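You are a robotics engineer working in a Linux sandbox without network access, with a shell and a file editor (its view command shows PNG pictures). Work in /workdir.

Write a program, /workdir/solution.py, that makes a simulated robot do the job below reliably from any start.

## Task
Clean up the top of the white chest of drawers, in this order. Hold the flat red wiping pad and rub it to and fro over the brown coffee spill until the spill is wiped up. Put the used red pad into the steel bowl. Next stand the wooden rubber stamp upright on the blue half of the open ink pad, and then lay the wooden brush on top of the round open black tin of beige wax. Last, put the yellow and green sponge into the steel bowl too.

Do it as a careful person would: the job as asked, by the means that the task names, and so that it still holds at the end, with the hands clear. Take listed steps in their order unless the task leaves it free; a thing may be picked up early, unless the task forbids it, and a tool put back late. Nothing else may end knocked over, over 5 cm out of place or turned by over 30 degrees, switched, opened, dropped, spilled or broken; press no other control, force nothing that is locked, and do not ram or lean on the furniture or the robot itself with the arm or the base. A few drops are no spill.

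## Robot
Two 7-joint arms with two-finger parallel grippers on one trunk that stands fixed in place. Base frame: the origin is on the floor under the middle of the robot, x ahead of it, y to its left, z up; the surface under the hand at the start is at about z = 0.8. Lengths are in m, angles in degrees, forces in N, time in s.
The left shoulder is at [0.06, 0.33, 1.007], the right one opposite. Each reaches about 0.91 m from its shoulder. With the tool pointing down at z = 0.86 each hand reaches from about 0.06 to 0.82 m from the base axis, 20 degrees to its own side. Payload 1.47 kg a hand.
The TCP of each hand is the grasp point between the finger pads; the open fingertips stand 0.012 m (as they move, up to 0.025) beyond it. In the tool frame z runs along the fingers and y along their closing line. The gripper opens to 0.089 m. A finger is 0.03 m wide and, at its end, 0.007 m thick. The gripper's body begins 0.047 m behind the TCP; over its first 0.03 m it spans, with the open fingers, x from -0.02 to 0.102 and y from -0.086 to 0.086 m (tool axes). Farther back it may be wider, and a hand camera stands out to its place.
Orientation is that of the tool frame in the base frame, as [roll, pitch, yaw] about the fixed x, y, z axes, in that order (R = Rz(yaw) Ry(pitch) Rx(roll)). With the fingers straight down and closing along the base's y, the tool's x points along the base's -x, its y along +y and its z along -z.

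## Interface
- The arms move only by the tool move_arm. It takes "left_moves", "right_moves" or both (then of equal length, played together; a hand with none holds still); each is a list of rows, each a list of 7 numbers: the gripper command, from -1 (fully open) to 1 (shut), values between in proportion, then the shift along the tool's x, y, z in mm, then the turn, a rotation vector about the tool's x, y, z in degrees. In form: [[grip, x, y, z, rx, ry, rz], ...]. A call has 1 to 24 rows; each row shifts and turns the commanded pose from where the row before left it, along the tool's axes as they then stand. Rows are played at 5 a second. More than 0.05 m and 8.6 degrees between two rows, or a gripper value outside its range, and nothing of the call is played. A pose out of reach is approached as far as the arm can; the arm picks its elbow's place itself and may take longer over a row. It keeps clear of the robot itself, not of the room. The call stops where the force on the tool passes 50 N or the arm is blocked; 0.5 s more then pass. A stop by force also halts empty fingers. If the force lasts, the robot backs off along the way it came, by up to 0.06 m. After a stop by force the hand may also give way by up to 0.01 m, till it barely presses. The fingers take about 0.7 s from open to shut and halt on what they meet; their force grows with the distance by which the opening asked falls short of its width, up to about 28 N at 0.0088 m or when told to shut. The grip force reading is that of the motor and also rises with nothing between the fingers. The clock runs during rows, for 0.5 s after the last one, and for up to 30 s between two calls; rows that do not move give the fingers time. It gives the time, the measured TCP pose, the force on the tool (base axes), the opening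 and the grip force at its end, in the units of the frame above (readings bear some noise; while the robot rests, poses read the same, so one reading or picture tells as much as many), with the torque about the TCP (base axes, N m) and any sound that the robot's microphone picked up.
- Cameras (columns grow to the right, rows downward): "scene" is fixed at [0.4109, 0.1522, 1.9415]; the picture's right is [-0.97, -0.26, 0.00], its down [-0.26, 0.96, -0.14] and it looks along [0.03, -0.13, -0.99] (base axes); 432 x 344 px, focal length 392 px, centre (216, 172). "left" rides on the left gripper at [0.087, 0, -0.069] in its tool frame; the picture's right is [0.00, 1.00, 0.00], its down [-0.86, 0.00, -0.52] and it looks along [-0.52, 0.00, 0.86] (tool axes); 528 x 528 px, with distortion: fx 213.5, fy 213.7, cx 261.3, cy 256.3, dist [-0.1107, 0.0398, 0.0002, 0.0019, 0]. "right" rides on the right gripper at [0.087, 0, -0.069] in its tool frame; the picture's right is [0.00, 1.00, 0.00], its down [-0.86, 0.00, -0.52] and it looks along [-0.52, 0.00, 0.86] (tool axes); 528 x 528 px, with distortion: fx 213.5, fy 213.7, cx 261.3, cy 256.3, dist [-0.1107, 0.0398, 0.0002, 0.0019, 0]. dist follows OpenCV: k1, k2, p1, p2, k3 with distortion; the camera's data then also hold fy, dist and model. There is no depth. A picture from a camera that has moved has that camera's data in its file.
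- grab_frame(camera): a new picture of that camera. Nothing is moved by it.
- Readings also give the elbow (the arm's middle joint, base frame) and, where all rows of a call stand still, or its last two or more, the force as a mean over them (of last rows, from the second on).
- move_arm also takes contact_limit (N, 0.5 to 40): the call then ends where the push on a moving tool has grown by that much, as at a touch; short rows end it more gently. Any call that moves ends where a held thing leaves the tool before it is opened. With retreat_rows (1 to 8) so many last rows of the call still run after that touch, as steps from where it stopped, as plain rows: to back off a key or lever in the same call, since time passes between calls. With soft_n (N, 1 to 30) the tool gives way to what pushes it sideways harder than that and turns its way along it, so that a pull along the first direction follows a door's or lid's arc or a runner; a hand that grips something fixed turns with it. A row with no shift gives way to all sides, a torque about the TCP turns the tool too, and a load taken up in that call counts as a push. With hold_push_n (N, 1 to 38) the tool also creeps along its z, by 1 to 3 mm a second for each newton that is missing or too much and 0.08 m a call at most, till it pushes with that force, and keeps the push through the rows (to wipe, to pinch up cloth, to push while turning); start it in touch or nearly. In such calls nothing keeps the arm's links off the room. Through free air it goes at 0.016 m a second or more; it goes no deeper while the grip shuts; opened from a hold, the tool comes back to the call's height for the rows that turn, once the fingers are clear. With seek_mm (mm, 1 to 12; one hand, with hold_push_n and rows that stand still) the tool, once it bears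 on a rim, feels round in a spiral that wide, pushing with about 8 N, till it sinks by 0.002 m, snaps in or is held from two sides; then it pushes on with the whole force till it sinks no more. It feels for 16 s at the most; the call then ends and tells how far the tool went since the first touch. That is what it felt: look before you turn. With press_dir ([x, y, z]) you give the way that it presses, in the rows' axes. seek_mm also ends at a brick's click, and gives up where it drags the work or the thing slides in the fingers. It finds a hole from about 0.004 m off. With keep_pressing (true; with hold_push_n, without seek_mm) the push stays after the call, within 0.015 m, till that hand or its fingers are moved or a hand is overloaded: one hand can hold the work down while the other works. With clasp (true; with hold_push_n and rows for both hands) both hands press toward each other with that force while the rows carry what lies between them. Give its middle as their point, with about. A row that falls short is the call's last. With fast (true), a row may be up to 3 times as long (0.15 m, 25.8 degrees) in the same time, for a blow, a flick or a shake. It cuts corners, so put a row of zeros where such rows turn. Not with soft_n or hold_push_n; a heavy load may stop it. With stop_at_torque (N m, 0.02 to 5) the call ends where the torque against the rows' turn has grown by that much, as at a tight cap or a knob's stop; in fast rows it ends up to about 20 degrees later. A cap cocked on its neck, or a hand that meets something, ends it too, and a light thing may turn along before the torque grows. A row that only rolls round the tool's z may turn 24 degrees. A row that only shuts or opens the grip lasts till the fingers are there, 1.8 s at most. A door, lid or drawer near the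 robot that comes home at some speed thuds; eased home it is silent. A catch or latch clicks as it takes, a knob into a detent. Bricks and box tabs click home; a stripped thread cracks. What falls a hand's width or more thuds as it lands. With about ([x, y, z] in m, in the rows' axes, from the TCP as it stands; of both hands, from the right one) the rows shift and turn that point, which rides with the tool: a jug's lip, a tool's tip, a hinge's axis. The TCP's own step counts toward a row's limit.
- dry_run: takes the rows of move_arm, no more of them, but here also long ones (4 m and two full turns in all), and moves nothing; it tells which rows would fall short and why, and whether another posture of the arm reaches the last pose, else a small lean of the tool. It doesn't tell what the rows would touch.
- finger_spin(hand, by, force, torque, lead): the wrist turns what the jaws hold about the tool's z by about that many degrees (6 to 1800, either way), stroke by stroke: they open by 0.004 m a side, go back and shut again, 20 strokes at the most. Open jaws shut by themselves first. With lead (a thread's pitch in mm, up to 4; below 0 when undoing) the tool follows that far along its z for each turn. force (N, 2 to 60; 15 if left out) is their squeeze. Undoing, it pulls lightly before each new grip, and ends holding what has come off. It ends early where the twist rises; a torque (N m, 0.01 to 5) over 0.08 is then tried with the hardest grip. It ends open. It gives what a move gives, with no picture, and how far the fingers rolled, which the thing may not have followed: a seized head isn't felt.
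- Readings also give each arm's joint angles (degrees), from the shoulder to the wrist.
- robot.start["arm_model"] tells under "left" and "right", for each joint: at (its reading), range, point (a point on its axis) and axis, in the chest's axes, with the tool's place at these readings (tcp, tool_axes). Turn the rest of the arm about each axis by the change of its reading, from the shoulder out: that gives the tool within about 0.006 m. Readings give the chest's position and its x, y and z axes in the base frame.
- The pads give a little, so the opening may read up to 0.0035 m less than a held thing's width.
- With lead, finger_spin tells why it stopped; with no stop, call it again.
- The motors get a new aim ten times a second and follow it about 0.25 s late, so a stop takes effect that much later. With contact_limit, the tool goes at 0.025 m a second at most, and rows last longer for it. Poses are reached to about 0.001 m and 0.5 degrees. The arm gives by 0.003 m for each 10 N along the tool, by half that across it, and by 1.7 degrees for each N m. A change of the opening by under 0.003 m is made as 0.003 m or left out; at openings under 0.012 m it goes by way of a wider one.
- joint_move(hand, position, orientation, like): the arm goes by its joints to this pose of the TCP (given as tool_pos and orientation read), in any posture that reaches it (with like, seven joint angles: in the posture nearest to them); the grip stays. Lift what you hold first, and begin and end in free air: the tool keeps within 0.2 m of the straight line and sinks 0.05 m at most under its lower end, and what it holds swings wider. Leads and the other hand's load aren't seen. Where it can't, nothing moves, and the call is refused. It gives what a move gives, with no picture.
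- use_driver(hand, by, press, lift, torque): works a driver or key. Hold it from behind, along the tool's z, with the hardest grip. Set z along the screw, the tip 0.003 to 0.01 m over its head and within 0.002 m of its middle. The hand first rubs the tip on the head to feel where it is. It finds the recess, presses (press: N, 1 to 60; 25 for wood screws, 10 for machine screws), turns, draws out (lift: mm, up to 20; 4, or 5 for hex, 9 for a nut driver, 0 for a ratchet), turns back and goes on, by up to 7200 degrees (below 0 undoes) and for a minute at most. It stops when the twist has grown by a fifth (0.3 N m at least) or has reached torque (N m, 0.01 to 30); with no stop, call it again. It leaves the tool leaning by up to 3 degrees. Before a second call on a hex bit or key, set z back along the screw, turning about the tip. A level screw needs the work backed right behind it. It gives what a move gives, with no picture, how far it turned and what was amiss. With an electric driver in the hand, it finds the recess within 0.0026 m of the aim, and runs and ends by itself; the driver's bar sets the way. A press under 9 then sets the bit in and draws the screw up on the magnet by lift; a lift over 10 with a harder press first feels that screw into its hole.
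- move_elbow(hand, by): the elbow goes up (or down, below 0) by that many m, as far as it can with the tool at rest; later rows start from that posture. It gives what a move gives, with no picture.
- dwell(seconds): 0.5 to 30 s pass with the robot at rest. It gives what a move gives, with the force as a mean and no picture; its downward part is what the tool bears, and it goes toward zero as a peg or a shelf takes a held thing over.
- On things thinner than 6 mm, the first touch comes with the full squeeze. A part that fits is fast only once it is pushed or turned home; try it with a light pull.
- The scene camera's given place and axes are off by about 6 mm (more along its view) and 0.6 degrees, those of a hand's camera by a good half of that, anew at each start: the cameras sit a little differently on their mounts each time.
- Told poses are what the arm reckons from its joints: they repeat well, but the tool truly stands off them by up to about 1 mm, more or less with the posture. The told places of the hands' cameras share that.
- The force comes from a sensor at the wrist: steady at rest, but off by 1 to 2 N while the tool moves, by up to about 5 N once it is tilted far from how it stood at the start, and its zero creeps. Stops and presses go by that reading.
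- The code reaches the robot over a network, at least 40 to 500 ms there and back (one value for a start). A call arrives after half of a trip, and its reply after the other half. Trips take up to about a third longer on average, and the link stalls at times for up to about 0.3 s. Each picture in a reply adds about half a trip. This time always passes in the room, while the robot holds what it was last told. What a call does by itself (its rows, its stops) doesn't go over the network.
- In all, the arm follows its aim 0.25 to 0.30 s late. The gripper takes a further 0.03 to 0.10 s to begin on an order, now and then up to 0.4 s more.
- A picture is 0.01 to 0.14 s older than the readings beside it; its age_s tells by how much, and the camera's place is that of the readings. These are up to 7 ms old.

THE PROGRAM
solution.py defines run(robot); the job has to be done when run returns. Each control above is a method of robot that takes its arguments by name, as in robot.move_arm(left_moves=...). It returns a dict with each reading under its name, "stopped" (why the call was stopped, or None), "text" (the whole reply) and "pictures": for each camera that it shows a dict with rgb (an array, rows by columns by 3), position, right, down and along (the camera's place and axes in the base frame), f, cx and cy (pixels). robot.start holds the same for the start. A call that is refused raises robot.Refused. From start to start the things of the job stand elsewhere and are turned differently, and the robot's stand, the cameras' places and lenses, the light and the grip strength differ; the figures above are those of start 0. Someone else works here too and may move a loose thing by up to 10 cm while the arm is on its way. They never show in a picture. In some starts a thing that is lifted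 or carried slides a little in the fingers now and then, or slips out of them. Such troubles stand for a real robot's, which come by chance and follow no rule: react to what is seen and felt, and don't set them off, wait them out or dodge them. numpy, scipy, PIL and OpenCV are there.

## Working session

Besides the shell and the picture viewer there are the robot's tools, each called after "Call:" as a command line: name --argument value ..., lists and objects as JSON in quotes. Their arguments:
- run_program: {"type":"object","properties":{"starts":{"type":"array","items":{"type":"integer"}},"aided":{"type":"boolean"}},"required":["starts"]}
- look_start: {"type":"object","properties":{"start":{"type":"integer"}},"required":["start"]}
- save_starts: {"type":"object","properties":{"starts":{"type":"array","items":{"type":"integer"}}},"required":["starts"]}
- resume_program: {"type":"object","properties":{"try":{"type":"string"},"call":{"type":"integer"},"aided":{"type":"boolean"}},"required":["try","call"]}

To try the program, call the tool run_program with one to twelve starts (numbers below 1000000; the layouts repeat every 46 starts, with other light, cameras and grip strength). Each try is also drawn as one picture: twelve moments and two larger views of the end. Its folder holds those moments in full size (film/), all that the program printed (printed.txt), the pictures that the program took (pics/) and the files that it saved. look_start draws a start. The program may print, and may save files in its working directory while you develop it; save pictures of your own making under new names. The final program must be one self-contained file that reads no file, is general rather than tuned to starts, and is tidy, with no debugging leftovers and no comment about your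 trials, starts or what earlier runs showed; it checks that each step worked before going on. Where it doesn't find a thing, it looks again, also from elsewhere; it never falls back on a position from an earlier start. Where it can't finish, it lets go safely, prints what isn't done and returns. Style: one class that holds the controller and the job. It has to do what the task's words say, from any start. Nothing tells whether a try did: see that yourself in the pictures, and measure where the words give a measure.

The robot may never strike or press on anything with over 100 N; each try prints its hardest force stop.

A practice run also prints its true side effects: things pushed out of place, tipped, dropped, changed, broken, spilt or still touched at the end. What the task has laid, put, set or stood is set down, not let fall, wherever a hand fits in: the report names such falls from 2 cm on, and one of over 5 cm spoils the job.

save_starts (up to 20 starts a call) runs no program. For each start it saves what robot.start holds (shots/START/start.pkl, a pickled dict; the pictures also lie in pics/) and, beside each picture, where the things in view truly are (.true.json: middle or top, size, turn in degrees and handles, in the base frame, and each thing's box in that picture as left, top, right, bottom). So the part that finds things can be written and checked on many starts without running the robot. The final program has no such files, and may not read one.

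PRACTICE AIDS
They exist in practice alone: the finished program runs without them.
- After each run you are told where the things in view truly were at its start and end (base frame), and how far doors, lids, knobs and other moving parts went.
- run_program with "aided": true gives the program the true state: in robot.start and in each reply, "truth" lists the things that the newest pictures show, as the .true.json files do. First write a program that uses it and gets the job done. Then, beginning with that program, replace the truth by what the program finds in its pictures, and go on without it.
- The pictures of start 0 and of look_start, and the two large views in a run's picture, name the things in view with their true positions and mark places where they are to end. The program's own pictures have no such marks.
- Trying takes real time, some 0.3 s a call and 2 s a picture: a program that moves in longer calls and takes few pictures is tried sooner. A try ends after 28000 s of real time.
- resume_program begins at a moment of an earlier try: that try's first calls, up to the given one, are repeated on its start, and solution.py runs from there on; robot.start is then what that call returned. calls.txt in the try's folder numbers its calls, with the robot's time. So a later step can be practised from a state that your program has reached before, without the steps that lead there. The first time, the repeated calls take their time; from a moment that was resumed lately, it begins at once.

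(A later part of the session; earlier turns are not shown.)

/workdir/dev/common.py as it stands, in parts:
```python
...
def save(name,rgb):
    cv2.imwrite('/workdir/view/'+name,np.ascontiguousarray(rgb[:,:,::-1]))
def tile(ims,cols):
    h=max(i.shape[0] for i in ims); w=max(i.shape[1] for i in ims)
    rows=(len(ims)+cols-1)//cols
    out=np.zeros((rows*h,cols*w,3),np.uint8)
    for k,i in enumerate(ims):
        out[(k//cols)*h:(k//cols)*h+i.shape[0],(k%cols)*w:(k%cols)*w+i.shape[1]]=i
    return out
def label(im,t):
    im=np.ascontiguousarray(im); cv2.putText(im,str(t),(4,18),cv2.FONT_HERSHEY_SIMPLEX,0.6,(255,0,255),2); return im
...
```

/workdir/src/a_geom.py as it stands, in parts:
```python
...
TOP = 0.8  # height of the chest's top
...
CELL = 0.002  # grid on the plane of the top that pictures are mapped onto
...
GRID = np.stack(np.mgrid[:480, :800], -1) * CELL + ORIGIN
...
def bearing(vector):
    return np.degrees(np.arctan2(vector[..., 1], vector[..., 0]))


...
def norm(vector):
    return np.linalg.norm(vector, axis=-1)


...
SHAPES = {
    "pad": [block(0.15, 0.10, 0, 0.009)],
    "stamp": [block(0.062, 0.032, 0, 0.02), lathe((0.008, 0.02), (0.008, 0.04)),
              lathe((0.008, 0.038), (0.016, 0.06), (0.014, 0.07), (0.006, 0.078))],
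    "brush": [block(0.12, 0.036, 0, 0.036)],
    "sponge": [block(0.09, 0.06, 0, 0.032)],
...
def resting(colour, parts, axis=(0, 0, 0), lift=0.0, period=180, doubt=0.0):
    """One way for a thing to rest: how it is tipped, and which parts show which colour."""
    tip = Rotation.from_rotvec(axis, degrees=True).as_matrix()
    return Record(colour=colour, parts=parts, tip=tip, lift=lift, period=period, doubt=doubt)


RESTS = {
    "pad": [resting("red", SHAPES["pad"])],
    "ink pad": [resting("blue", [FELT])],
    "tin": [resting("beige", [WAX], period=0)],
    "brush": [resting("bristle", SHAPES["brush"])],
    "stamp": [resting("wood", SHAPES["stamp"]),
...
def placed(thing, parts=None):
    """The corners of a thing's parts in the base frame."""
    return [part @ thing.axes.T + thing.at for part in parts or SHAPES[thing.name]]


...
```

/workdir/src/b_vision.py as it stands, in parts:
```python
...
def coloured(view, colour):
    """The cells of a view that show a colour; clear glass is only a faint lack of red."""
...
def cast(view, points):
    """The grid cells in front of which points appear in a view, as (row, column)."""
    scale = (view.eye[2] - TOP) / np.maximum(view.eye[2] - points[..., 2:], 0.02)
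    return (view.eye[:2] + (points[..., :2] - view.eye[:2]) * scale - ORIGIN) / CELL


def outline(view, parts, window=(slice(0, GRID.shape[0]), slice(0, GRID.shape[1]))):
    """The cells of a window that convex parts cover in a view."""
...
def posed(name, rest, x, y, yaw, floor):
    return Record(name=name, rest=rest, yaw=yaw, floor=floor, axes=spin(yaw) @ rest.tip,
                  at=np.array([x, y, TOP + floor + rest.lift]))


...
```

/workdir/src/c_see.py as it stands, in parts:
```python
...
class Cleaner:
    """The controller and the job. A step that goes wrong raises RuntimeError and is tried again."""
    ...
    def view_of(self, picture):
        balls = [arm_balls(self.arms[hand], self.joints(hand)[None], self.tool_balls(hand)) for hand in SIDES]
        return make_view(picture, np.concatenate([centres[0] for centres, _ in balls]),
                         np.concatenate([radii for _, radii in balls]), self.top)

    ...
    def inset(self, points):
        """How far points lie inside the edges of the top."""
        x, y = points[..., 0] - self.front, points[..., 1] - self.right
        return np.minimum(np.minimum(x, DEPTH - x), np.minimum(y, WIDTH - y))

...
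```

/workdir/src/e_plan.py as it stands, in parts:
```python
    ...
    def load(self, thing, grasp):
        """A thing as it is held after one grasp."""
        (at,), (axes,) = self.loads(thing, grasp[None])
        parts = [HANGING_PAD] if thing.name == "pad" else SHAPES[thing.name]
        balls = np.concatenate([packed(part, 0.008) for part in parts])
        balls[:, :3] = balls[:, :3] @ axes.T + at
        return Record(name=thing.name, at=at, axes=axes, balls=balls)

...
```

```bash
cd /workdir; head -120 runs/013_start0/log.txt | cut -c1-230
```

```text
[1 4s]    . joint_move left 
[2 7s]    . joint_move right 
[4 7s]   see 4 bow q0.41 e5 | bot q0.58 e4 | tim q0.80 e4 | jug q0.55 e16! | pad q0.87 e3 a0 | sta q0.73 e2 a4 | bru q0.72 e5 a-4 | spo q0.87 e2 | ink q0.89 e4 a0 | tin q0.87 e2 cpu1.4
[4 7s] top 0.34 -0.4 spill (np.int64(2496), array([0.513, 0.048]))
[4 7s] SURVEY ('pad', 'bowl')
[6 7s]   see 2 bow q0.43 e3 | pad q0.87 e3 a2 | sta q0.71 e3 a12 | bru q0.73 e4 a6 | spo q0.89 e2 | ink q0.92 e1 a-0 | tin q0.92 e3 cpu0.4
[6 7s] PICK pad right [ 0.413 -0.102  0.821 34.5    0.    -3.   ] -> [ 0.694 -0.274  0.858 -0.    -0.     0.   ]
[9 14s]   see 2 bow q0.37 e4 | pad q0.89 e3 a2 | sta q0.77 e2 a6 | bru q0.79 e5 a-2 | spo q0.98 e1 | ink q1.00 e3 a-1 | tin q0.92 e0 cpu0.3
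[11 20s]    . right 13 {'contact_limit': 3} [ 0.413 -0.102  0.815] F [-0.4  0.3  1.6] gap 0.0887 0.4  the row's line, as far along as the tool got
[12 21s]    . right 3 {'contact_limit': 3} [ 0.413 -0.102  0.815] F [0.2 0.1 1.6] gap 0.0887 0.1  the row's line, as far along as the tool got
[13 22s]    . right 2 {'hold_push_n': 4} [ 0.413 -0.102  0.815] F [-1.  -0.5  4.3] gap 0.0887 0.1 
[14 26s]    . right 3 {'hold_push_n': 4} [ 0.414 -0.103  0.83 ] F [ 1.5 -1.6  4.7] gap 0.0064 19.3 
[15 28s] STROKE [ 0.488  0.102  0.83  -0.    -0.     0.   ] [0.488 0.032] covers 606 of 624
[18 36s]    . right 2 {'hold_push_n': 6} [0.488 0.103 0.836] F [-0.1  0.5  1.1] gap 0.0064 18.6 
[19 38s]    . right 9 {'hold_push_n': 6} [0.489 0.099 0.829] F [-0.2 -2.7  5.5] gap 0.0064 19.2 
[20 41s]    . right 9 {'hold_push_n': 6} [0.488 0.102 0.83 ] F [-0.4 -3.2  6. ] gap 0.0064 18.6 
[21 43s]    . right 9 {'hold_push_n': 6} [0.488 0.102 0.829] F [-0.2 -3.1  6.3] gap 0.0064 19.1 
[24 45s]   see 2 bow q0.31 e1 | sta q0.62 rest2 e29! a79 | bru - | spo q0.99 e1 | ink q0.97 e2 a-0 | tin q0.91 e2 cpu0.3
[27 48s]   residue 0
[27 48s] STROKE [  0.495  -0.016   0.83  180.     -0.      0.   ] [0.495 0.019] covers 18 of 18
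[31 62s]    . right 2 {'hold_push_n': 6} [ 0.494 -0.017  0.836] F [ 0.  -0.6  1. ] gap 0.0064 18.8 
[32 63s]    . right 5 {'hold_push_n': 6} [ 0.495 -0.015  0.831] F [0.4 1.6 3.2] gap 0.0064 19.9 
[33 65s]    . right 5 {'hold_push_n': 6} [ 0.495 -0.015  0.83 ] F [0.5 1.9 4.1] gap 0.0064 19.5 
[34 66s]    . right 5 {'hold_push_n': 6} [ 0.495 -0.016  0.83 ] F [0.4 2.1 4.5] gap 0.0064 19.5 
[37 69s]   see 2 bow q0.32 e1 | sta q0.80 e2 a12 | bru q0.89 e7 a0 | spo q0.84 e4 | ink q0.89 e7 a0 | tin q0.88 e1 cpu0.3
[37 69s]   residue 0
[39 75s]   see 1 bow q0.38 e10! cpu0.1
[42 77s]   see 2 bow q0.44 e3 cpu0.1
[42 77s] LOWER pad [ 0.678 -0.287  0.858 75.    -0.     0.   ]
[44 84s]    . right 14 {'contact_limit': 4} [ 0.678 -0.286  0.859] F [-0.6  0.4  0.4] gap 0.0064 18.7 
[45 86s]    . right 1 {} [ 0.678 -0.286  0.859] F [-0.2  0.2  0.3] gap 0.0887 0.2 
[48 89s] SURVEY ('pad', 'bowl')
[51 94s]   see 2 bow q0.46 e3 | pad - | sta q0.71 e3 a10 | bru q0.75 e3 a3 | spo q0.89 e2 | ink q0.89 e3 a2 | tin q0.92 e3 cpu0.3
[54 99s]   see 1 bow q0.36 e3 | pad - | sta q0.79 e1 a-3 | bru q0.78 e3 a-4 | spo q0.99 e1 | ink q1.00 e3 a-1 | tin q0.97 e1 cpu0.2
[54 99s]   see 3 bow q0.49 e3 | pad - | sta q0.73 e1 a10 | bru q0.76 e2 a3 | spo q0.91 e0 | ink q0.94 e3 a-0 | tin q0.94 e3 cpu0.5
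[57 104s]   see 1 bow q0.45 e4 | pad - | sta q0.75 e5 a9 | bru q0.80 e6 a2 | spo q1.00 e694! | ink q0.94 e5 a-1 | tin q0.94 e6 cpu0.1
[57 104s]   see 4 bow q0.52 e3 | pad - | sta q0.73 e3 a8 | bru q0.76 e4 a3 | spo q0.91 e2 | ink q0.93 e2 a0 | tin q0.93 e3 cpu0.7
[60 108s]   see 1 bow q0.39 e1 | pad - | sta q0.81 e2 a-8 | bru q0.78 e5 a6 | spo q0.99 e2 | ink q1.00 e2 a-1 | tin q0.92 e2 cpu0.2
[60 108s]   see 5 bow q0.54 e3 | pad - | sta q0.73 e2 a10 | bru q0.76 e2 a3 | spo q0.92 e0 | ink q0.95 e2 a-0 | tin q0.92 e3 cpu0.9
[63 114s]   see 1 bow q0.44 e6 | pad - | sta q0.72 e7 a18 | bru q0.79 e5 a3 | spo q0.96 e6 | ink q0.93 e7 a-1 | tin q0.95 e4 cpu0.2
[63 114s]   see 6 bow q0.54 e3 | sta q0.71 e3 a8 | bru q0.77 e2 a3 | spo q0.92 e1 | ink q0.93 e2 a0 | tin q0.93 e3 cpu1.0
[63 114s]   in bowl {'pad'}
[63 114s] SURVEY ('stamp', 'ink pad')
[65 114s]   see 2 bow q0.45 e3 | sta q0.70 e2 a7 | bru q0.74 e3 a3 | spo q0.88 e1 | ink q0.91 e2 a-1 | tin q0.92 e2 cpu0.3
[65 114s]   in bowl {'pad'}
[65 114s] PICK stamp left [ 0.436  0.168  0.858 15.     0.     0.   ] -> [  0.603   0.145   0.872 -48.25   -0.      0.   ]
[68 120s]   see 2 bow q0.44 e7 | sta q0.79 e1 a-14 | bru q0.78 e5 a3 | spo q0.84 e9 | ink q0.96 e2 a-2 | tin q0.94 e4 cpu0.3
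[70 124s]    . left 9 {'contact_limit': 2.5} [0.434 0.168 0.858] F [-0.2 -0.1  0. ] gap 0.0641 0.0 
[71 126s]    . left 1 {} [0.434 0.168 0.858] F [ 0.  -0.3  0. ] gap 0.0307 28.1 
[74 130s]   see 1 ink q1.00 e2 a-0 cpu0.0
[77 132s]   see 2 ink q0.96 e2 a-0 cpu0.0
[77 132s] LOWER stamp [  0.602   0.148   0.872 -26.25   -0.      0.   ]
[78 134s]    . left 1 {} [0.601 0.149 0.906] F [-0.4 -0.1 -0.8] gap 0.0307 27.9 
[79 136s]    . left 9 {'contact_limit': 2.5} [0.602 0.148 0.873] F [ 0.2 -0.3  0.6] gap 0.0307 27.7  the row's line, as far along as the tool got
[80 137s]    . left 2 {'contact_limit': 2.5} [0.602 0.148 0.873] F [-0.5  0.2  0.2] gap 0.0307 28.0  the row's line, as far along as the tool got
[81 138s]    . left 1 {} [0.603 0.148 0.872] F [-0.2  0.  -0.2] gap 0.056 0.2 
[82 140s] SURVEY ('stamp', 'ink pad')
[85 144s]   see 2 bow q0.46 e3 | sta q0.69 e2 a22 | bru q0.73 e3 a0 | spo q0.88 e2 | ink q0.83 e1 a1 | tin q0.91 e2 cpu0.3
[85 144s]   in bowl {'pad'}
[85 144s] SURVEY ('brush', 'tin')
[87 144s]   see 2 bow q0.45 e3 | sta q0.69 e2 a28 | bru q0.74 e3 a6 | spo q0.88 e0 | ink q0.80 e1 a1 | tin q0.91 e2 cpu0.3
[87 144s]   in bowl {'pad'}
[87 144s] PICK brush left [ 0.602 -0.081  0.832 29.    40.     0.   ] -> [  0.777   0.077   0.85  -60.     40.      0.   ]
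[91 153s]   see 2 bow q0.49 e6 | sta q0.74 e3 a29 | bru q0.74 e4 a-1 | spo q0.83 e8 | ink q0.82 e2 a0 | tin q0.96 e2 cpu0.3
[93 158s]    . left 10 {'contact_limit': 2.5} [ 0.595 -0.079  0.832] F [ 0.  -0.7 -0.8] gap 0.0641 0.0 
[94 160s]    . left 1 {} [ 0.595 -0.079  0.832] F [-0.2 -0.6 -0.6] gap 0.036 28.0 
[98 171s]   see 1 tin q0.90 e7 cpu0.0
[101 174s]   see 2 tin - cpu0.0
[101 174s] LOWER brush [  0.776   0.08    0.85  -60.     40.      0.   ]
[102 175s]    . left 1 {} [0.77  0.092 0.885] F [-0.1 -0.5 -1. ] gap 0.036 27.7 
[103 178s]    . left 9 {'contact_limit': 2.5} [0.776 0.08  0.85 ] F [-0.4 -0.1 -0.6] gap 0.036 28.2  the row's line, as far along as the tool got
[104 179s]    . left 2 {'contact_limit': 2.5} [0.776 0.08  0.85 ] F [-0.1 -0.2 -0.4] gap 0.036 27.3  the row's line, as far along as the tool got
[105 180s]    . left 1 {} [0.775 0.081 0.85 ] F [ 0.  -0.1 -0.9] gap 0.0499 0.0 
[106 182s] SURVEY ('brush', 'tin')
[109 186s]   see 2 bow q0.45 e3 | sta q0.69 e4 a18 | bru q0.71 e4 a-0 | spo q0.88 e2 | ink q0.82 e2 a3 | tin - cpu0.3
[112 192s]   see 1 bow q0.37 e3 | sta q0.76 e1 a-20 | bru q0.71 e4 a4 | spo q0.99 e1 | ink q0.88 e4 a-0 | tin - cpu0.1
[112 192s]   see 3 bow q0.48 e3 | sta q0.68 e2 a14 | bru q0.70 e4 a2 | spo q0.91 e0 | ink q0.89 e3 a1 | tin - cpu0.5
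[115 198s]   see 1 bow q0.45 e4 | sta q0.70 e3 a20 | bru q0.80 e8 a1 | spo q1.00 e695! | ink q0.84 e4 a2 | tin - cpu0.1
[115 198s]   see 4 bow q0.52 e3 | sta q0.68 e2 a22 | bru q0.71 e5 a2 | spo q0.90 e2 | ink q0.84 e2 a2 | tin - cpu0.6
[118 204s]   see 1 bow q0.39 e1 | sta q0.78 e1 a-12 | bru q0.66 e8 a4 | spo q0.99 e1 | ink q0.94 e3 a0 | tin - cpu0.1
[118 204s]   see 5 bow q0.54 e3 | sta q0.69 e2 a14 | bru q0.69 e4 a3 | spo q0.92 e0 | ink q0.88 e2 a0 | tin - cpu0.8
[121 211s]   see 1 bow q0.44 e6 | sta q0.67 e3 a34 | bru q0.79 e10! a3 | spo q0.95 e7 | ink q0.82 e4 a2 | tin - cpu0.1
[121 211s]   see 6 bow q0.54 e3 | sta q0.68 e2 a14 | bru q0.71 e4 a2 | spo q0.91 e2 | ink q0.87 e2 a2 | tin - cpu0.9
[122 211s]   see 1 bow q0.49 e18! | sta q0.65 e10! a-12 | bru q0.57 e7 a-18 | spo q1.00 e699! | ink q0.91 e9! a-0 | tin - cpu0.1
[122 211s] TROUBLE can't find the tin ['survey', 'survey']
[122 211s] SURVEY ('brush', 'tin')
[124 211s]   see 2 bow q0.45 e3 | sta q0.70 e3 a24 | bru q0.73 e4 a-0 | spo q0.89 e2 | ink q0.81 e1 a1 | tin - cpu0.3
[127 219s]   see 1 bow q0.36 e3 | sta q0.77 e3 a-18 | bru q0.71 e4 a4 | spo q0.99 e1 | ink q0.91 e3 a0 | tin - cpu0.2
[127 219s]   see 3 bow q0.48 e3 | sta q0.69 e2 a-17 | bru q0.71 e3 a2 | spo q0.92 e1 | ink q0.88 e3 a1 | tin - cpu0.5
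[130 224s]   see 1 bow q0.45 e4 | sta q0.70 e2 a20 | bru q0.77 e8 a1 | spo q1.00 e696! | ink q0.84 e3 a2 | tin - cpu0.1
[130 224s]   see 4 bow q0.52 e3 | sta q0.69 e2 a22 | bru q0.72 e4 a2 | spo q0.91 e2 | ink q0.84 e2 a2 | tin - cpu0.6
[133 229s]   see 1 bow q0.38 e3 | sta q0.78 e2 a-6 | bru q0.67 e6 a0 | spo q0.99 e1 | ink q0.96 e2 a-0 | tin - cpu0.1
[133 229s]   see 5 bow q0.54 e3 | sta q0.70 e2 a10 | bru q0.70 e3 a2 | spo q0.93 e1 | ink q0.90 e2 a1 | tin - cpu0.8
[136 236s]   see 1 bow q0.44 e6 | sta q0.68 e3 a28 | bru q0.78 e8 a0 | spo q0.96 e7 | ink q0.84 e3 a1 | tin - cpu0.1
[136 236s]   see 6 bow q0.54 e3 | sta q0.69 e1 a18 | bru q0.71 e4 a0 | spo q0.93 e2 | ink q0.86 e1 a0 | tin - cpu1.0
[137 236s]   see 1 bow q0.49 e18! | sta q0.64 e9! a-14 | bru q0.55 e14! a-13 | spo q1.00 e699! | ink q0.91 e10! a-0 | tin - cpu0.1
[137 236s] TROUBLE can't find the tin ['survey', 'survey']
[137 236s] SURVEY ('brush', 'tin')
[139 236s]   see 2 bow q0.46 e3 | sta q0.70 e3 a28 | bru q0.71 e4 a2 | spo q0.88 e3 | ink q0.80 e2 a2 | tin - cpu0.3
[142 244s]   see 1 bow q0.36 e3 | sta q0.76 e3 a-13 | bru q0.69 e6 a4 | spo q0.99 e1 | ink q0.92 e4 a1 | tin - cpu0.1
[142 244s]   see 3 bow q0.49 e3 | sta q0.70 e2 a-20 | bru q0.70 e4 a2 | spo q0.91 e0 | ink q0.86 e3 a1 | tin - cpu0.4
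[145 249s]   see 1 bow q0.45 e4 | sta q0.70 e2 a22 | bru q0.76 e7 a3 | spo q1.00 e694! | ink q0.83 e4 a1 | tin - cpu0.1
[145 249s]   see 4 bow q0.52 e3 | sta q0.68 e2 a16 | bru q0.72 e6 a2 | spo q0.90 e0 | ink q0.86 e2 a1 | tin - cpu0.6
[148 254s]   see 1 bow q0.39 e1 | sta q0.78 e2 a-10 | bru q0.66 e8 a2 | spo q0.99 e1 | ink q0.95 e3 a0 | tin - cpu0.1
[148 254s]   see 5 bow q0.54 e3 | sta q0.69 e3 a8 | bru q0.70 e4 a2 | spo q0.92 e0 | ink q0.90 e2 a1 | tin - cpu0.7
[151 261s]   see 1 bow q0.44 e6 | sta q0.67 e3 a25 | bru q0.78 e11! a0 | spo q0.95 e7 | ink q0.87 e4 a2 | tin - cpu0.1
[151 261s]   see 6 bow q0.54 e3 | sta q0.68 e1 a17 | bru q0.71 e5 a1 | spo q0.91 e1 | ink q0.86 e2 a-1 | tin - cpu0.9
[152 261s]   see 1 bow q0.49 e18! | sta q0.64 e9 a-14 | bru q0.55 e14! a-13 | spo q1.00 e699! | ink q0.91 e9! a-0 | tin - cpu0.1
[152 261s] TROUBLE can't find the tin ['survey', 'survey']
[152 261s] SURVEY ('brush', 'tin')
[154 261s]   see 2 bow q0.46 e3 | sta q0.70 e2 a21 | bru q0.70 e4 a-1 | spo q0.89 e2 | ink q0.83 e2 a2 | tin - cpu0.3
[157 267s]   see 1 bow q0.36 e3 | sta q0.77 e3 a-16 | bru q0.70 e5 a4 | spo q0.99 e1 | ink q0.92 e3 a-0 | tin - cpu0.1
[157 267s]   see 3 bow q0.49 e3 | sta q0.69 e3 a-13 | bru q0.69 e5 a2 | spo q0.92 e0 | ink q0.89 e3 a0 | tin - cpu0.4
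[160 272s]   see 1 bow q0.45 e4 | sta q0.70 e4 a26 | bru q0.79 e7 a1 | spo q1.00 e695! | ink q0.82 e3 a1 | tin - cpu0.1
[160 272s]   see 4 bow q0.52 e3 | sta q0.69 e2 a14 | bru q0.70 e5 a4 | spo q0.91 e2 | ink q0.87 e1 a1 | tin - cpu0.6
[163 277s]   see 1 bow q0.38 e1 | sta q0.77 e3 a-12 | bru q0.67 e7 a2 | spo q1.00 e2 | ink q0.94 e2 a1 | tin - cpu0.1
[163 277s]   see 5 bow q0.54 e3 | sta q0.70 e3 a14 | bru q0.69 e4 a2 | spo q0.93 e0 | ink q0.88 e2 a1 | tin - cpu0.8
[166 283s]   see 1 bow q0.44 e6 | sta q0.68 e3 a25 | bru q0.76 e9 a0 | spo q0.95 e6 | ink q0.85 e4 a2 | tin - cpu0.1
[166 283s]   see 6 bow q0.54 e3 | sta q0.68 e2 a14 | bru q0.71 e4 a1 | spo q0.92 e1 | ink q0.87 e1 a1 | tin - cpu0.9
[167 283s]   see 1 bow q0.49 e18! | sta q0.65 e9! a-12 | bru q0.55 e10! a-13 | spo q1.00 e698! | ink q0.91 e9! a-0 | tin - cpu0.1
```

View /workdir/runs/013_start0/film.png

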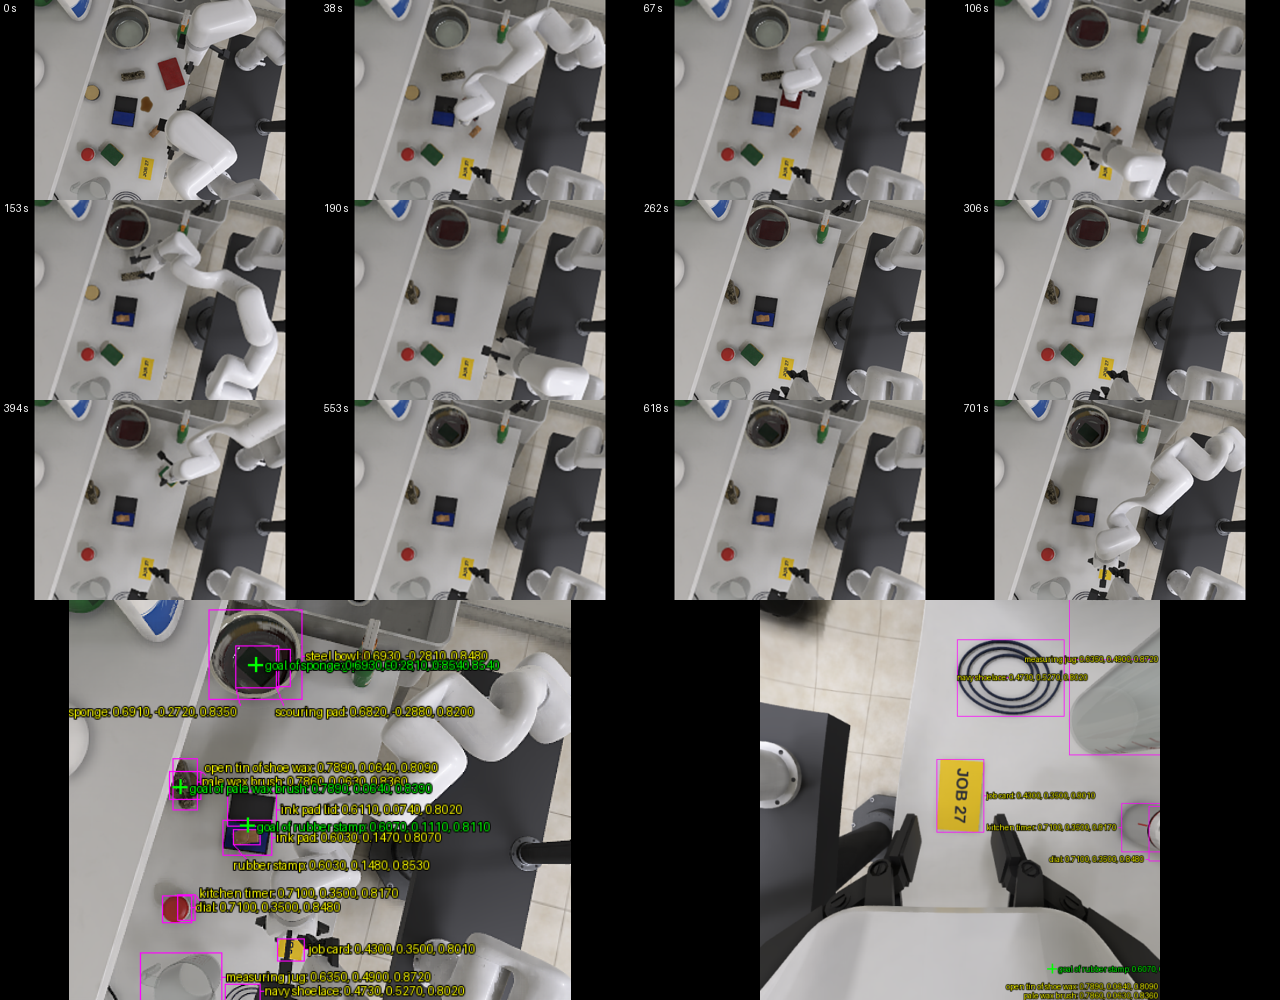

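```bash
cd /workdir; grep -n -B12 -A14 "TROUBLE the right" runs/013_start1/log.txt | cut -c1-220 | head -50; grep -E "PICK|LOWER|STROKE|resid|top|in bowl" runs/013_start1/log.txt | uniq -f2 | head -24 | cut -c1-200; grep -E -A12 "PICK sponge" runs/013_start0/log.txt | head -60 | cut -c1-200
```

```text
1-[1 4s]    . joint_move left 
2-[2 7s]    . joint_move right 
3-[4 7s]   see 4 bow q0.40 e4 | bot q0.61 e15! | tim q0.76 e5 | jug q0.76 e19! | pad q0.88 e2 a1 | sta q0.74 e1 a-12 | bru q0.76 e5 a0 | spo q0.90 e3 | ink q0.90 e3 a-0 | tin q0.77 e5 cpu1.1
4-[4 7s] top 0.336 -0.45 spill (np.int64(3184), array([0.508, 0.003]))
5-[4 7s] SURVEY ('pad', 'bowl')
6-[6 7s]   see 2 bow q0.41 e2 | pad q0.88 e5 a1 | sta q0.72 e3 a-22 | bru q0.77 e4 a-6 | spo q0.92 e4 | ink q0.97 e4 a-0 | tin q0.92 e5 cpu0.3
7-[6 7s] PICK pad right [ 0.422 -0.176  0.821 16.     0.    -3.   ] -> [ 0.715 -0.257  0.858 45.    -0.     0.   ]
8-[9 12s]   see 2 bow q0.39 e4 | pad q0.94 e3 a1 | sta q0.80 e5 a-11 | bru q0.75 e5 a-6 | spo q0.96 e4 | ink q0.98 e6 a-2 | tin q0.93 e6 cpu0.3
9-[11 18s]    . right 13 {'contact_limit': 3} [ 0.422 -0.173  0.815] F [-0.3 -0.5  2.3] gap 0.0888 0.3  the row's line, as far along as the tool got
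10-[12 19s]    . right 3 {'contact_limit': 3} [ 0.423 -0.173  0.815] F [-0.4 -0.5  2.2] gap 0.0888 0.3  the row's line, as far along as the tool got
11-[13 20s]    . right 2 {'hold_push_n': 4} [ 0.423 -0.173  0.815] F [-0.5 -0.4  2.5] gap 0.0888 0.3 
12-[14 22s]    . right 3 {'hold_push_n': 4} [ 0.426 -0.175  0.828] F [ 1.5 -6.5 13.5] gap 0.0064 21.3 
13:[15 24s] TROUBLE the right hand didn't get where it should: out of reach ['use_pad', 'pick', 'pick', 'move', 'move']
14-[18 27s]   see 2 bow q0.39 e4 | sta q0.83 e5 a-10 | bru q0.74 e5 a-6 | spo q0.96 e4 | ink q0.99 e7 a-0 | tin q0.93 e5 cpu0.2
15-[18 27s] LOWER pad [ 0.424 -0.162  0.83  30.    -0.     0.   ]
16-[20 32s]    . right 14 {'contact_limit': 4} [ 0.424 -0.162  0.831] F [ 0.5 -1.7  3.5] gap 0.0064 19.8 
17-[21 34s]    . right 1 {} [ 0.423 -0.162  0.83 ] F [-0.2 -0.1  0. ] gap 0.0888 0.1 
18-[24 38s] SURVEY ('pad', 'bowl')
19-[27 41s]   see 2 bow q0.41 e2 | pad q0.87 e2 | sta q0.72 e3 a-22 | bru q0.77 e2 a-3 | spo q0.92 e4 | ink q0.96 e4 a-0 | tin q0.91 e4 cpu0.4
20-[27 41s] PICK pad right [ 0.434 -0.181  0.821 30.     0.    -3.   ] -> [ 0.715 -0.257  0.858 45.    -0.     0.   ]
21-[30 46s]   see 2 bow q0.40 e4 | pad q0.94 e4 | sta q0.84 e7 a-0 | bru q0.75 e2 a-6 | spo q0.96 e4 | ink q0.99 e6 a-2 | tin q0.92 e5 cpu0.3
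22-[32 51s]    . right 13 {'contact_limit': 3} [ 0.434 -0.183  0.815] F [-0.4 -0.1  2.1] gap 0.0888 0.6  the row's line, as far along as the tool got
23-[33 52s]    . right 3 {'contact_limit': 3} [ 0.433 -0.183  0.816] F [0.  0.1 1.8] gap 0.0888 0.1  the row's line, as far along as the tool got
24-[34 53s]    . right 2 {'hold_push_n': 4} [ 0.433 -0.183  0.815] F [-0.6 -0.3  4.1] gap 0.0888 0.4 
25-[35 55s]    . right 3 {'hold_push_n': 4} [ 0.437 -0.185  0.828] F [ 2.8 -5.4 12.2] gap 0.0077 17.0 
26-[36 57s] STROKE [ 0.493  0.083  0.83  15.    -0.     0.   ] [ 0.52  -0.018] covers 796 of 796
27-[39 65s]    . right 2 {'hold_push_n': 6} [0.493 0.083 0.834] F [-0.1  0.4  1.3] gap 0.0067 14.7 
[4 7s] top 0.336 -0.45 spill (np.int64(3184), array([0.508, 0.003]))
[6 7s] PICK pad right [ 0.422 -0.176  0.821 16.     0.    -3.   ] -> [ 0.715 -0.257  0.858 45.    -0.     0.   ]
[18 27s] LOWER pad [ 0.424 -0.162  0.83  30.    -0.     0.   ]
[27 41s] PICK pad right [ 0.434 -0.181  0.821 30.     0.    -3.   ] -> [ 0.715 -0.257  0.858 45.    -0.     0.   ]
[36 57s] STROKE [ 0.493  0.083  0.83  15.    -0.     0.   ] [ 0.52  -0.018] covers 796 of 796
[45 77s]   residue 0
[50 84s] LOWER pad [ 0.715 -0.252  0.858 15.    -0.     0.   ]
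[59 98s]   in bowl {'pad'}
[61 98s] PICK stamp left [0.406 0.008 0.858 0.    0.    0.   ] -> [  0.61    0.122   0.872 -57.5    -0.      0.   ]
[75 119s] LOWER stamp [  0.613   0.121   0.872 -79.75   -0.      0.   ]
[84 132s]   in bowl {'pad'}
[86 132s] PICK brush left [  0.645   0.011   0.832 331.     28.      0.   ] -> [  0.772   0.113   0.853 -65.793  27.442  12.416]
[98 153s] LOWER brush [  0.778   0.112   0.853 -65.793  27.442  12.416]
[212 318s]   in bowl {'pad'}
[212 318s] PICK sponge right [  0.573   0.278   0.832 101.5    40.      0.   ] -> [ 0.748 -0.262  0.857 -0.    25.     0.   ]
[225 341s] LOWER sponge [ 0.734 -0.251  0.857 75.    25.    -0.   ]
[234 357s]   in bowl {'pad'}
[234 357s] PICK sponge right [ 0.427  0.301  0.832 90.25  28.     0.   ] -> [ 0.731 -0.258  0.861 30.    13.    -0.   ]
[245 377s]   in bowl {'pad'}
[245 377s] PICK sponge right [ 0.425  0.301  0.832 94.    28.     0.   ] -> [ 0.733 -0.26   0.861 30.    13.    -0.   ]
[256 396s]   in bowl {'pad'}
[256 396s] PICK sponge right [ 0.427  0.301  0.832 90.25  28.     0.   ] -> [ 0.733 -0.26   0.861 30.    13.    -0.   ]
[267 415s]   in bowl {'pad'}
[269 415s] PICK sponge right [ 0.425  0.301  0.832 94.    28.     0.   ] -> [ 0.731 -0.26   0.861 30.    13.    -0.   ]
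[214 353s] PICK sponge left [  0.613   0.322   0.828 335.5     0.      0.   ] -> [  0.44   -0.119   0.828 -60.     -0.      0.   ]
[217 360s]   see 2 bow q0.45 e6 | sta q0.77 e3 a14 | bru q0.77 e9 a0 | spo q0.96 e2 | ink q0.88 e1 a0 | tin - cpu0.3
[219 366s]    . left 10 {'contact_limit': 2.5} [0.61  0.324 0.829] F [ 0.2 -0.6  0.1] gap 0.0887 0.0 
[220 367s]    . left 1 {} [0.611 0.324 0.831] F [-0.5 -0.4  3. ] gap 0.0452 8.5 
[224 374s]   see 2 bow q0.46 e6 | sta q0.66 e4 a32 | bru q0.75 e12! a0 | ink - | tin - cpu0.2
[224 374s] LOWER sponge [  0.443  -0.116   0.828 -30.     -0.      0.   ]
[225 375s]    . left 1 {} [ 0.443 -0.116  0.864] F [-0.1 -0.2  0.1] gap 0.0447 7.2 
[226 378s]    . left 9 {'contact_limit': 2.5} [ 0.443 -0.117  0.832] F [-0.2 -0.3  0.9] gap 0.0452 8.1  the row's line, as far along as the tool got
[227 379s]    . left 3 {'contact_limit': 2.5} [ 0.443 -0.116  0.831] F [ 0.1 -0.4  1.3] gap 0.0452 7.4  the row's line, as far along as the tool got
[228 380s]    . left 1 {} [ 0.442 -0.115  0.831] F [ 0.1 -0.6  0. ] gap 0.08 0.0 
[229 382s] SURVEY ('sponge', 'bowl')
[232 386s]   see 2 bow q0.45 e3 | sta q0.69 e2 a23 | bru q0.71 e4 a1 | spo q0.91 e3 | ink q0.83 e1 a1 | tin - cpu0.3
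[232 386s]   in bowl {'pad'}
[232 386s] PICK sponge right [  0.44   -0.113   0.831 328.     15.      0.   ] -> [ 0.702 -0.284  0.86  -0.    -0.    -0.   ]
[234 392s]    . joint_move right 
[237 394s]   see 2 bow q0.39 e3 | sta q0.73 e2 a-46 | bru q0.66 e7 a0 | spo q0.98 e215! | ink q0.85 e3 a0 | tin - cpu0.3
[237 394s] TROUBLE the sponge is no longer to be had with the right hand ['bring', 'pick', 'pick']
[237 394s] SURVEY ('sponge', 'bowl')
[239 399s]    . joint_move right 
[241 399s]   see 2 bow q0.45 e3 | sta q0.69 e2 a23 | bru q0.71 e2 a-0 | spo q0.90 e3 | ink q0.82 e1 a0 | tin - cpu0.3
[241 399s]   in bowl {'pad'}
[241 399s] PICK sponge right [  0.44   -0.112   0.831 331.     15.      0.   ] -> [ 0.702 -0.284  0.86   0.    -0.     0.   ]
[243 406s]    . joint_move right 
[246 407s]   see 2 bow q0.39 e3 | sta q0.78 e2 a-20 | bru q0.66 e7 a0 | spo q0.98 e215! | ink q0.93 e3 a1 | tin - cpu0.3
[246 407s] TROUBLE the sponge is no longer to be had with the right hand ['bring', 'pick', 'pick']
[246 407s] SURVEY ('sponge', 'bowl')
[248 413s]    . joint_move right 
[250 413s]   see 2 bow q0.46 e3 | sta q0.69 e2 a22 | bru q0.70 e2 a-1 | spo q0.91 e3 | ink q0.83 e1 a1 | tin - cpu0.3
[250 413s]   in bowl {'pad'}
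[250 413s] PICK sponge right [  0.437  -0.11    0.831 329.5    15.      0.   ] -> [ 0.702 -0.284  0.86  -0.    -0.    -0.   ]
[252 419s]    . joint_move right 
[255 420s]   see 2 bow q0.39 e3 | sta q0.77 e1 a-30 | bru q0.66 e7 a0 | spo q0.98 e215! | ink q0.91 e3 a-1 | tin - cpu0.3
[255 420s] TROUBLE the sponge is no longer to be had with the right hand ['bring', 'pick', 'pick']
[255 420s] SURVEY ('sponge', 'bowl')
[257 426s]    . joint_move right 
[259 426s]   see 2 bow q0.46 e3 | sta q0.69 e2 a22 | bru q0.71 e4 a-1 | spo q0.91 e2 | ink q0.82 e1 a1 | tin - cpu0.3
[259 426s]   in bowl {'pad'}
[259 426s] PICK sponge right [  0.439  -0.112   0.831 329.5    15.      0.   ] -> [ 0.702 -0.284  0.86  -0.    -0.    -0.   ]
[261 433s]    . joint_move right 
[264 434s]   see 2 bow q0.39 e3 | sta q0.77 e2 a-29 | bru q0.65 e7 a0 | spo q0.97 e1 | ink q0.90 e3 a3 | tin - cpu0.3
[266 439s]    . right 10 {'contact_limit': 2.5} [ 0.439 -0.113  0.832] F [ 0.1 -0.1 -0.2] gap 0.0887 0.0 
[267 440s]    . right 1 {} [ 0.439 -0.112  0.834] F [-0.5 -0.3  3.7] gap 0.0447 7.9 
[270 446s]   see 1 bow q0.29 e10! cpu0.1
[273 448s]   see 2 bow q0.43 e6 cpu0.1
[273 448s] LOWER sponge [  0.695  -0.276   0.86  -30.     -0.      0.   ]
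[275 453s]    . right 11 {'contact_limit': 2.5} [ 0.696 -0.276  0.854] F [-0.1 -0.2  1. ] gap 0.0444 7.5  the row's line, as far along as the tool got
[276 454s]    . right 2 {'contact_limit': 2.5} [ 0.695 -0.276  0.85 ] F [-0.1 -0.1  2. ] gap 0.0444 7.9  the row's line, as far along as the tool got
[277 456s]    . right 2 {'contact_limit': 2.5} [ 0.696 -0.276  0.846] F [-0.8 -0.4  3.8] gap 0.0444 8.4 
[278 457s]    . right 1 {} [ 0.695 -0.276  0.846] F [ 0.1 -0.1 -0.2] gap 0.0803 0.1 
[279 459s] SURVEY ('sponge', 'bowl')
--
[283 464s] PICK sponge right [ 0.433  0.34   0.832 93.25  28.     0.   ] -> [ 0.695 -0.284  0.863  0.    13.     0.   ]
[286 471s]   see 2 bow q0.32 e1 | sta q0.78 e3 a-21 | bru q0.66 e9 a2 | spo q0.49 rest1 e677! | ink q0.87 e4 a-0 | tin - cpu0.3
[288 476s]    . right 10 {'contact_limit': 2.5} [0.426 0.344 0.833] F [0.4 0.1 0.4] gap 0.0884 0.0 
[289 478s]    . right 1 {} [0.427 0.344 0.833] F [0.2 0.  0.1] gap 0.042 0.0 
[289 478s] TROUBLE the grip missed the sponge ['bring', 'pick', 'pick']
[290 479s]    . right 1 {} [0.427 0.344 0.832] F [ 0.1  0.  -0.1] gap 0.0568 0.0 
[291 481s] SURVEY ('sponge', 'bowl')
[294 486s]   see 2 bow q0.45 e3 | sta q0.69 e4 a20 | bru q0.71 e3 a-0 | spo q0.37 rest1 e671! | ink q0.81 e2 a1 | tin - cpu0.3
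[294 486s]   in bowl {'pad'}
```

```bash
cd /workdir; cat > dev/rep.py <<'EOF'
import sys,time,pickle,copy,os,glob
os.environ['OMP_NUM_THREADS']='1'; os.environ['OPENBLAS_NUM_THREADS']='1'
sys.path.insert(0,'/workdir/dev')
SRC=''.join(open('/workdir/src/'+f).read() for f in ('a_geom.py','b_vision.py','c_see.py','d_move.py','e_plan.py','f_job.py'))
exec(compile(SRC,'/workdir/dev/_all.py','exec')); open('/workdir/dev/_all.py','w').write(SRC)
cv2.setNumThreads(1)
from common import load,save,tile,label
np.set_printoptions(precision=3,suppress=True,linewidth=200)
NAMES={'bowl':'steel bowl','pad':'scouring pad','ink pad':'ink pad','tin':'open tin of shoe wax','sponge':'sponge','stamp':'rubber stamp','brush':'pale wax brush','bottle':'proofer spray','jug':'measuring jug','timer':'dial','card':'job card'}
def relink(t):
    t=copy.copy(t)
    if t.name in RESTS:
        same=[r for r in RESTS[t.name] if np.allclose(r.tip,t.rest.tip) and r.colour==t.rest.colour]
        t.rest=same[0] if same else RESTS[t.name][0]
    return t
class Run:
    def __init__(s,run):
        s.dir=glob.glob('/workdir/runs/'+run+'*')[0] if not os.path.isdir('/workdir/runs/'+run) else '/workdir/runs/'+run
        s.shots=pickle.load(open(s.dir+'/shots.pkl','rb')); s.start=int(s.dir.split('start')[-1])
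        s.c=Cleaner(Record(start=load(s.start%46)[0]))
        s.index={}
        for k,sh in enumerate(s.shots): s.index[sh[0] if sh[0] else -k-1]=k
    def picture(s,n):
        sh=s.shots[s.index[n]]; p=dict(sh[1])
        f=glob.glob(s.dir+'/pics/%03d_*.png'%n)[0] if n>0 else s.dir+'/pics/000_%s.png'%('left','right')[-n-1]
        p['rgb']=np.ascontiguousarray(cv2.imread(f)[:,:,::-1]); return p
    def at(s,*ns):
        c=s.c; V=[]
        for n in ns:
            sh=s.shots[s.index[n]]; c.now=sh[2]; c.held=dict(sh[3]); c.things={k:relink(v) for k,v in sh[4].items()}
            c.front,c.right=sh[6] if sh[6][0] else s.shots[-1][6]
            if sh[6][0]: c.top=c.inset(GRID)>0
            V.append(c.view_of(s.picture(n))); s.truth=sh[5]
        return V
def show(v): return ((v.rgb*170).clip(0,255)*np.where(v.seen,1,0.5)[...,None]+np.where(v.seen,0,1)[...,None]*[60,0,60]).astype(np.uint8)
def crop(v,thing,r=0.09,mask=None,parts=None,z=4):
    im=show(v); c=cast(v,thing.at+[0,0,0.02]).astype(int); k=int(r/CELL)
    w=(slice(max(c[0]-k,0),c[0]+k),slice(max(c[1]-k,0),c[1]+k))
    im=cv2.resize(im[w],None,fx=z,fy=z,interpolation=cv2.INTER_CUBIC)
    for m,col in ((mask,(0,255,0)),(outline(v,placed(thing,parts or thing.rest.parts)),(255,0,255))):
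        if m is not None:
            cs,_=cv2.findContours(cv2.resize(m[w].astype(np.uint8),None,fx=z,fy=z,interpolation=cv2.INTER_NEAREST),cv2.RETR_LIST,cv2.CHAIN_APPROX_NONE); cv2.drawContours(im,cs,-1,col,1)
    return im[::-1,::-1]
def truly(T,n):
    t=T[NAMES[n]]; yaw=t.get('yaw',0)
    if 'corners' in t:
        k=np.array(t['corners']); e=max([k[1]-k[0],k[2]-k[1]],key=lambda v:norm(v[:2])); yaw=float(bearing(e))
    if n=='brush': yaw-=90
    fl=t['foot_top_z'][0]-TOP if 'foot_top_z' in t else 0
    return posed(n,RESTS[n][0] if n in RESTS else resting(None,SHAPES[n]),*t['centre'][:2],yaw,fl)
EOF
cd dev; cat > q1.py <<'EOF'
from rep import *
R=Run('013_start0'); ims=[]
for n in (5,6,9,54,67,68,84,85,90,111):
  if n in R.index:
    v,=R.at(n)
    for name in ('stamp','brush'):
        t=truly(R.truth,name); ims.append(label(crop(v,t,0.075,coloured(v,t.rest.colour)),n))
save('m.png',tile(ims,6))
EOF
python3 q1.py
```

```text
Traceback (most recent call last):
  File "/workdir/dev/q1.py", line 5, in <module>
    v,=R.at(n)
       ~~~~^^^
  File "/workdir/dev/rep.py", line 33, in at
    V.append(c.view_of(s.picture(n))); s.truth=sh[5]
                       ~~~~~~~~~^^^
  File "/workdir/dev/rep.py", line 25, in picture
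    f=glob.glob(s.dir+'/pics/%03d_*.png'%n)[0] if n>0 else s.dir+'/pics/000_%s.png'%('left','right')[-n-1]
      ~~~~~~~~~~~~~~~~~~~~~~~~~~~~~~~~~~~~~^^^
IndexError: list index out of range
```

```bash
cd /workdir; ls runs/013_start0/pics | grep png | head -30 | tr '\n' ' '; head -10 runs/013_start0/calls.txt; ls runs/013_start0; ls runs/013_start0/pics | wc -l; cat runs/013_start0/pics/003_left.json | head -c 600; du -sh runs
```

```text
000_left.png 000_right.png 000_scene.png 004_left.png 005_right.png 006_left.png 007_right.png 010_left.png 011_right.png 030_left.png 031_right.png 033_left.png 034_right.png 046_left.png 047_right.png 050_right.png 052_left.png 053_right.png 060_right.png 064_left.png 065_right.png 067_left.png 071_right.png 075_left.png 078_right.png 081_left.png 082_right.png 085_left.png 086_right.png 093_left.png 1 3.5 s joint_move
2 6.9 s joint_move
3 7.1 s grab_frame
4 7.4 s grab_frame
5 9.1 s grab_frame
6 9.4 s grab_frame
7 14.4 s move_arm
8 14.6 s grab_frame
9 14.9 s grab_frame
10 16.8 s move_arm
calls.txt
film
film.png
log.txt
pics
printed.txt
shots.pkl
solution.py
318
242M	runscat: runs/013_start0/pics/003_left.json: No such file or directory
```

```bash
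cd /workdir/dev; python3 - <<'EOF'
p='rep.py'; s=open(p).read()
s=s.replace("""f=glob.glob(s.dir+'/pics/%03d_*.png'%n)[0] if n>0""","""f=s.files[[int(l.split()[0]) for l in open(s.dir+'/calls.txt') if 'grab_frame' in l].index(n)] if n>0""")
s=s.replace("        s.index={}\n","        s.index={}; s.files=[f for f in sorted(glob.glob(s.dir+'/pics/*.png'),key=lambda f:int(os.path.basename(f).split('_')[0])) if '/000_' not in f]\n")
open(p,'w').write(s)
EOF
python3 q1.py
```

```text
(no output)
```

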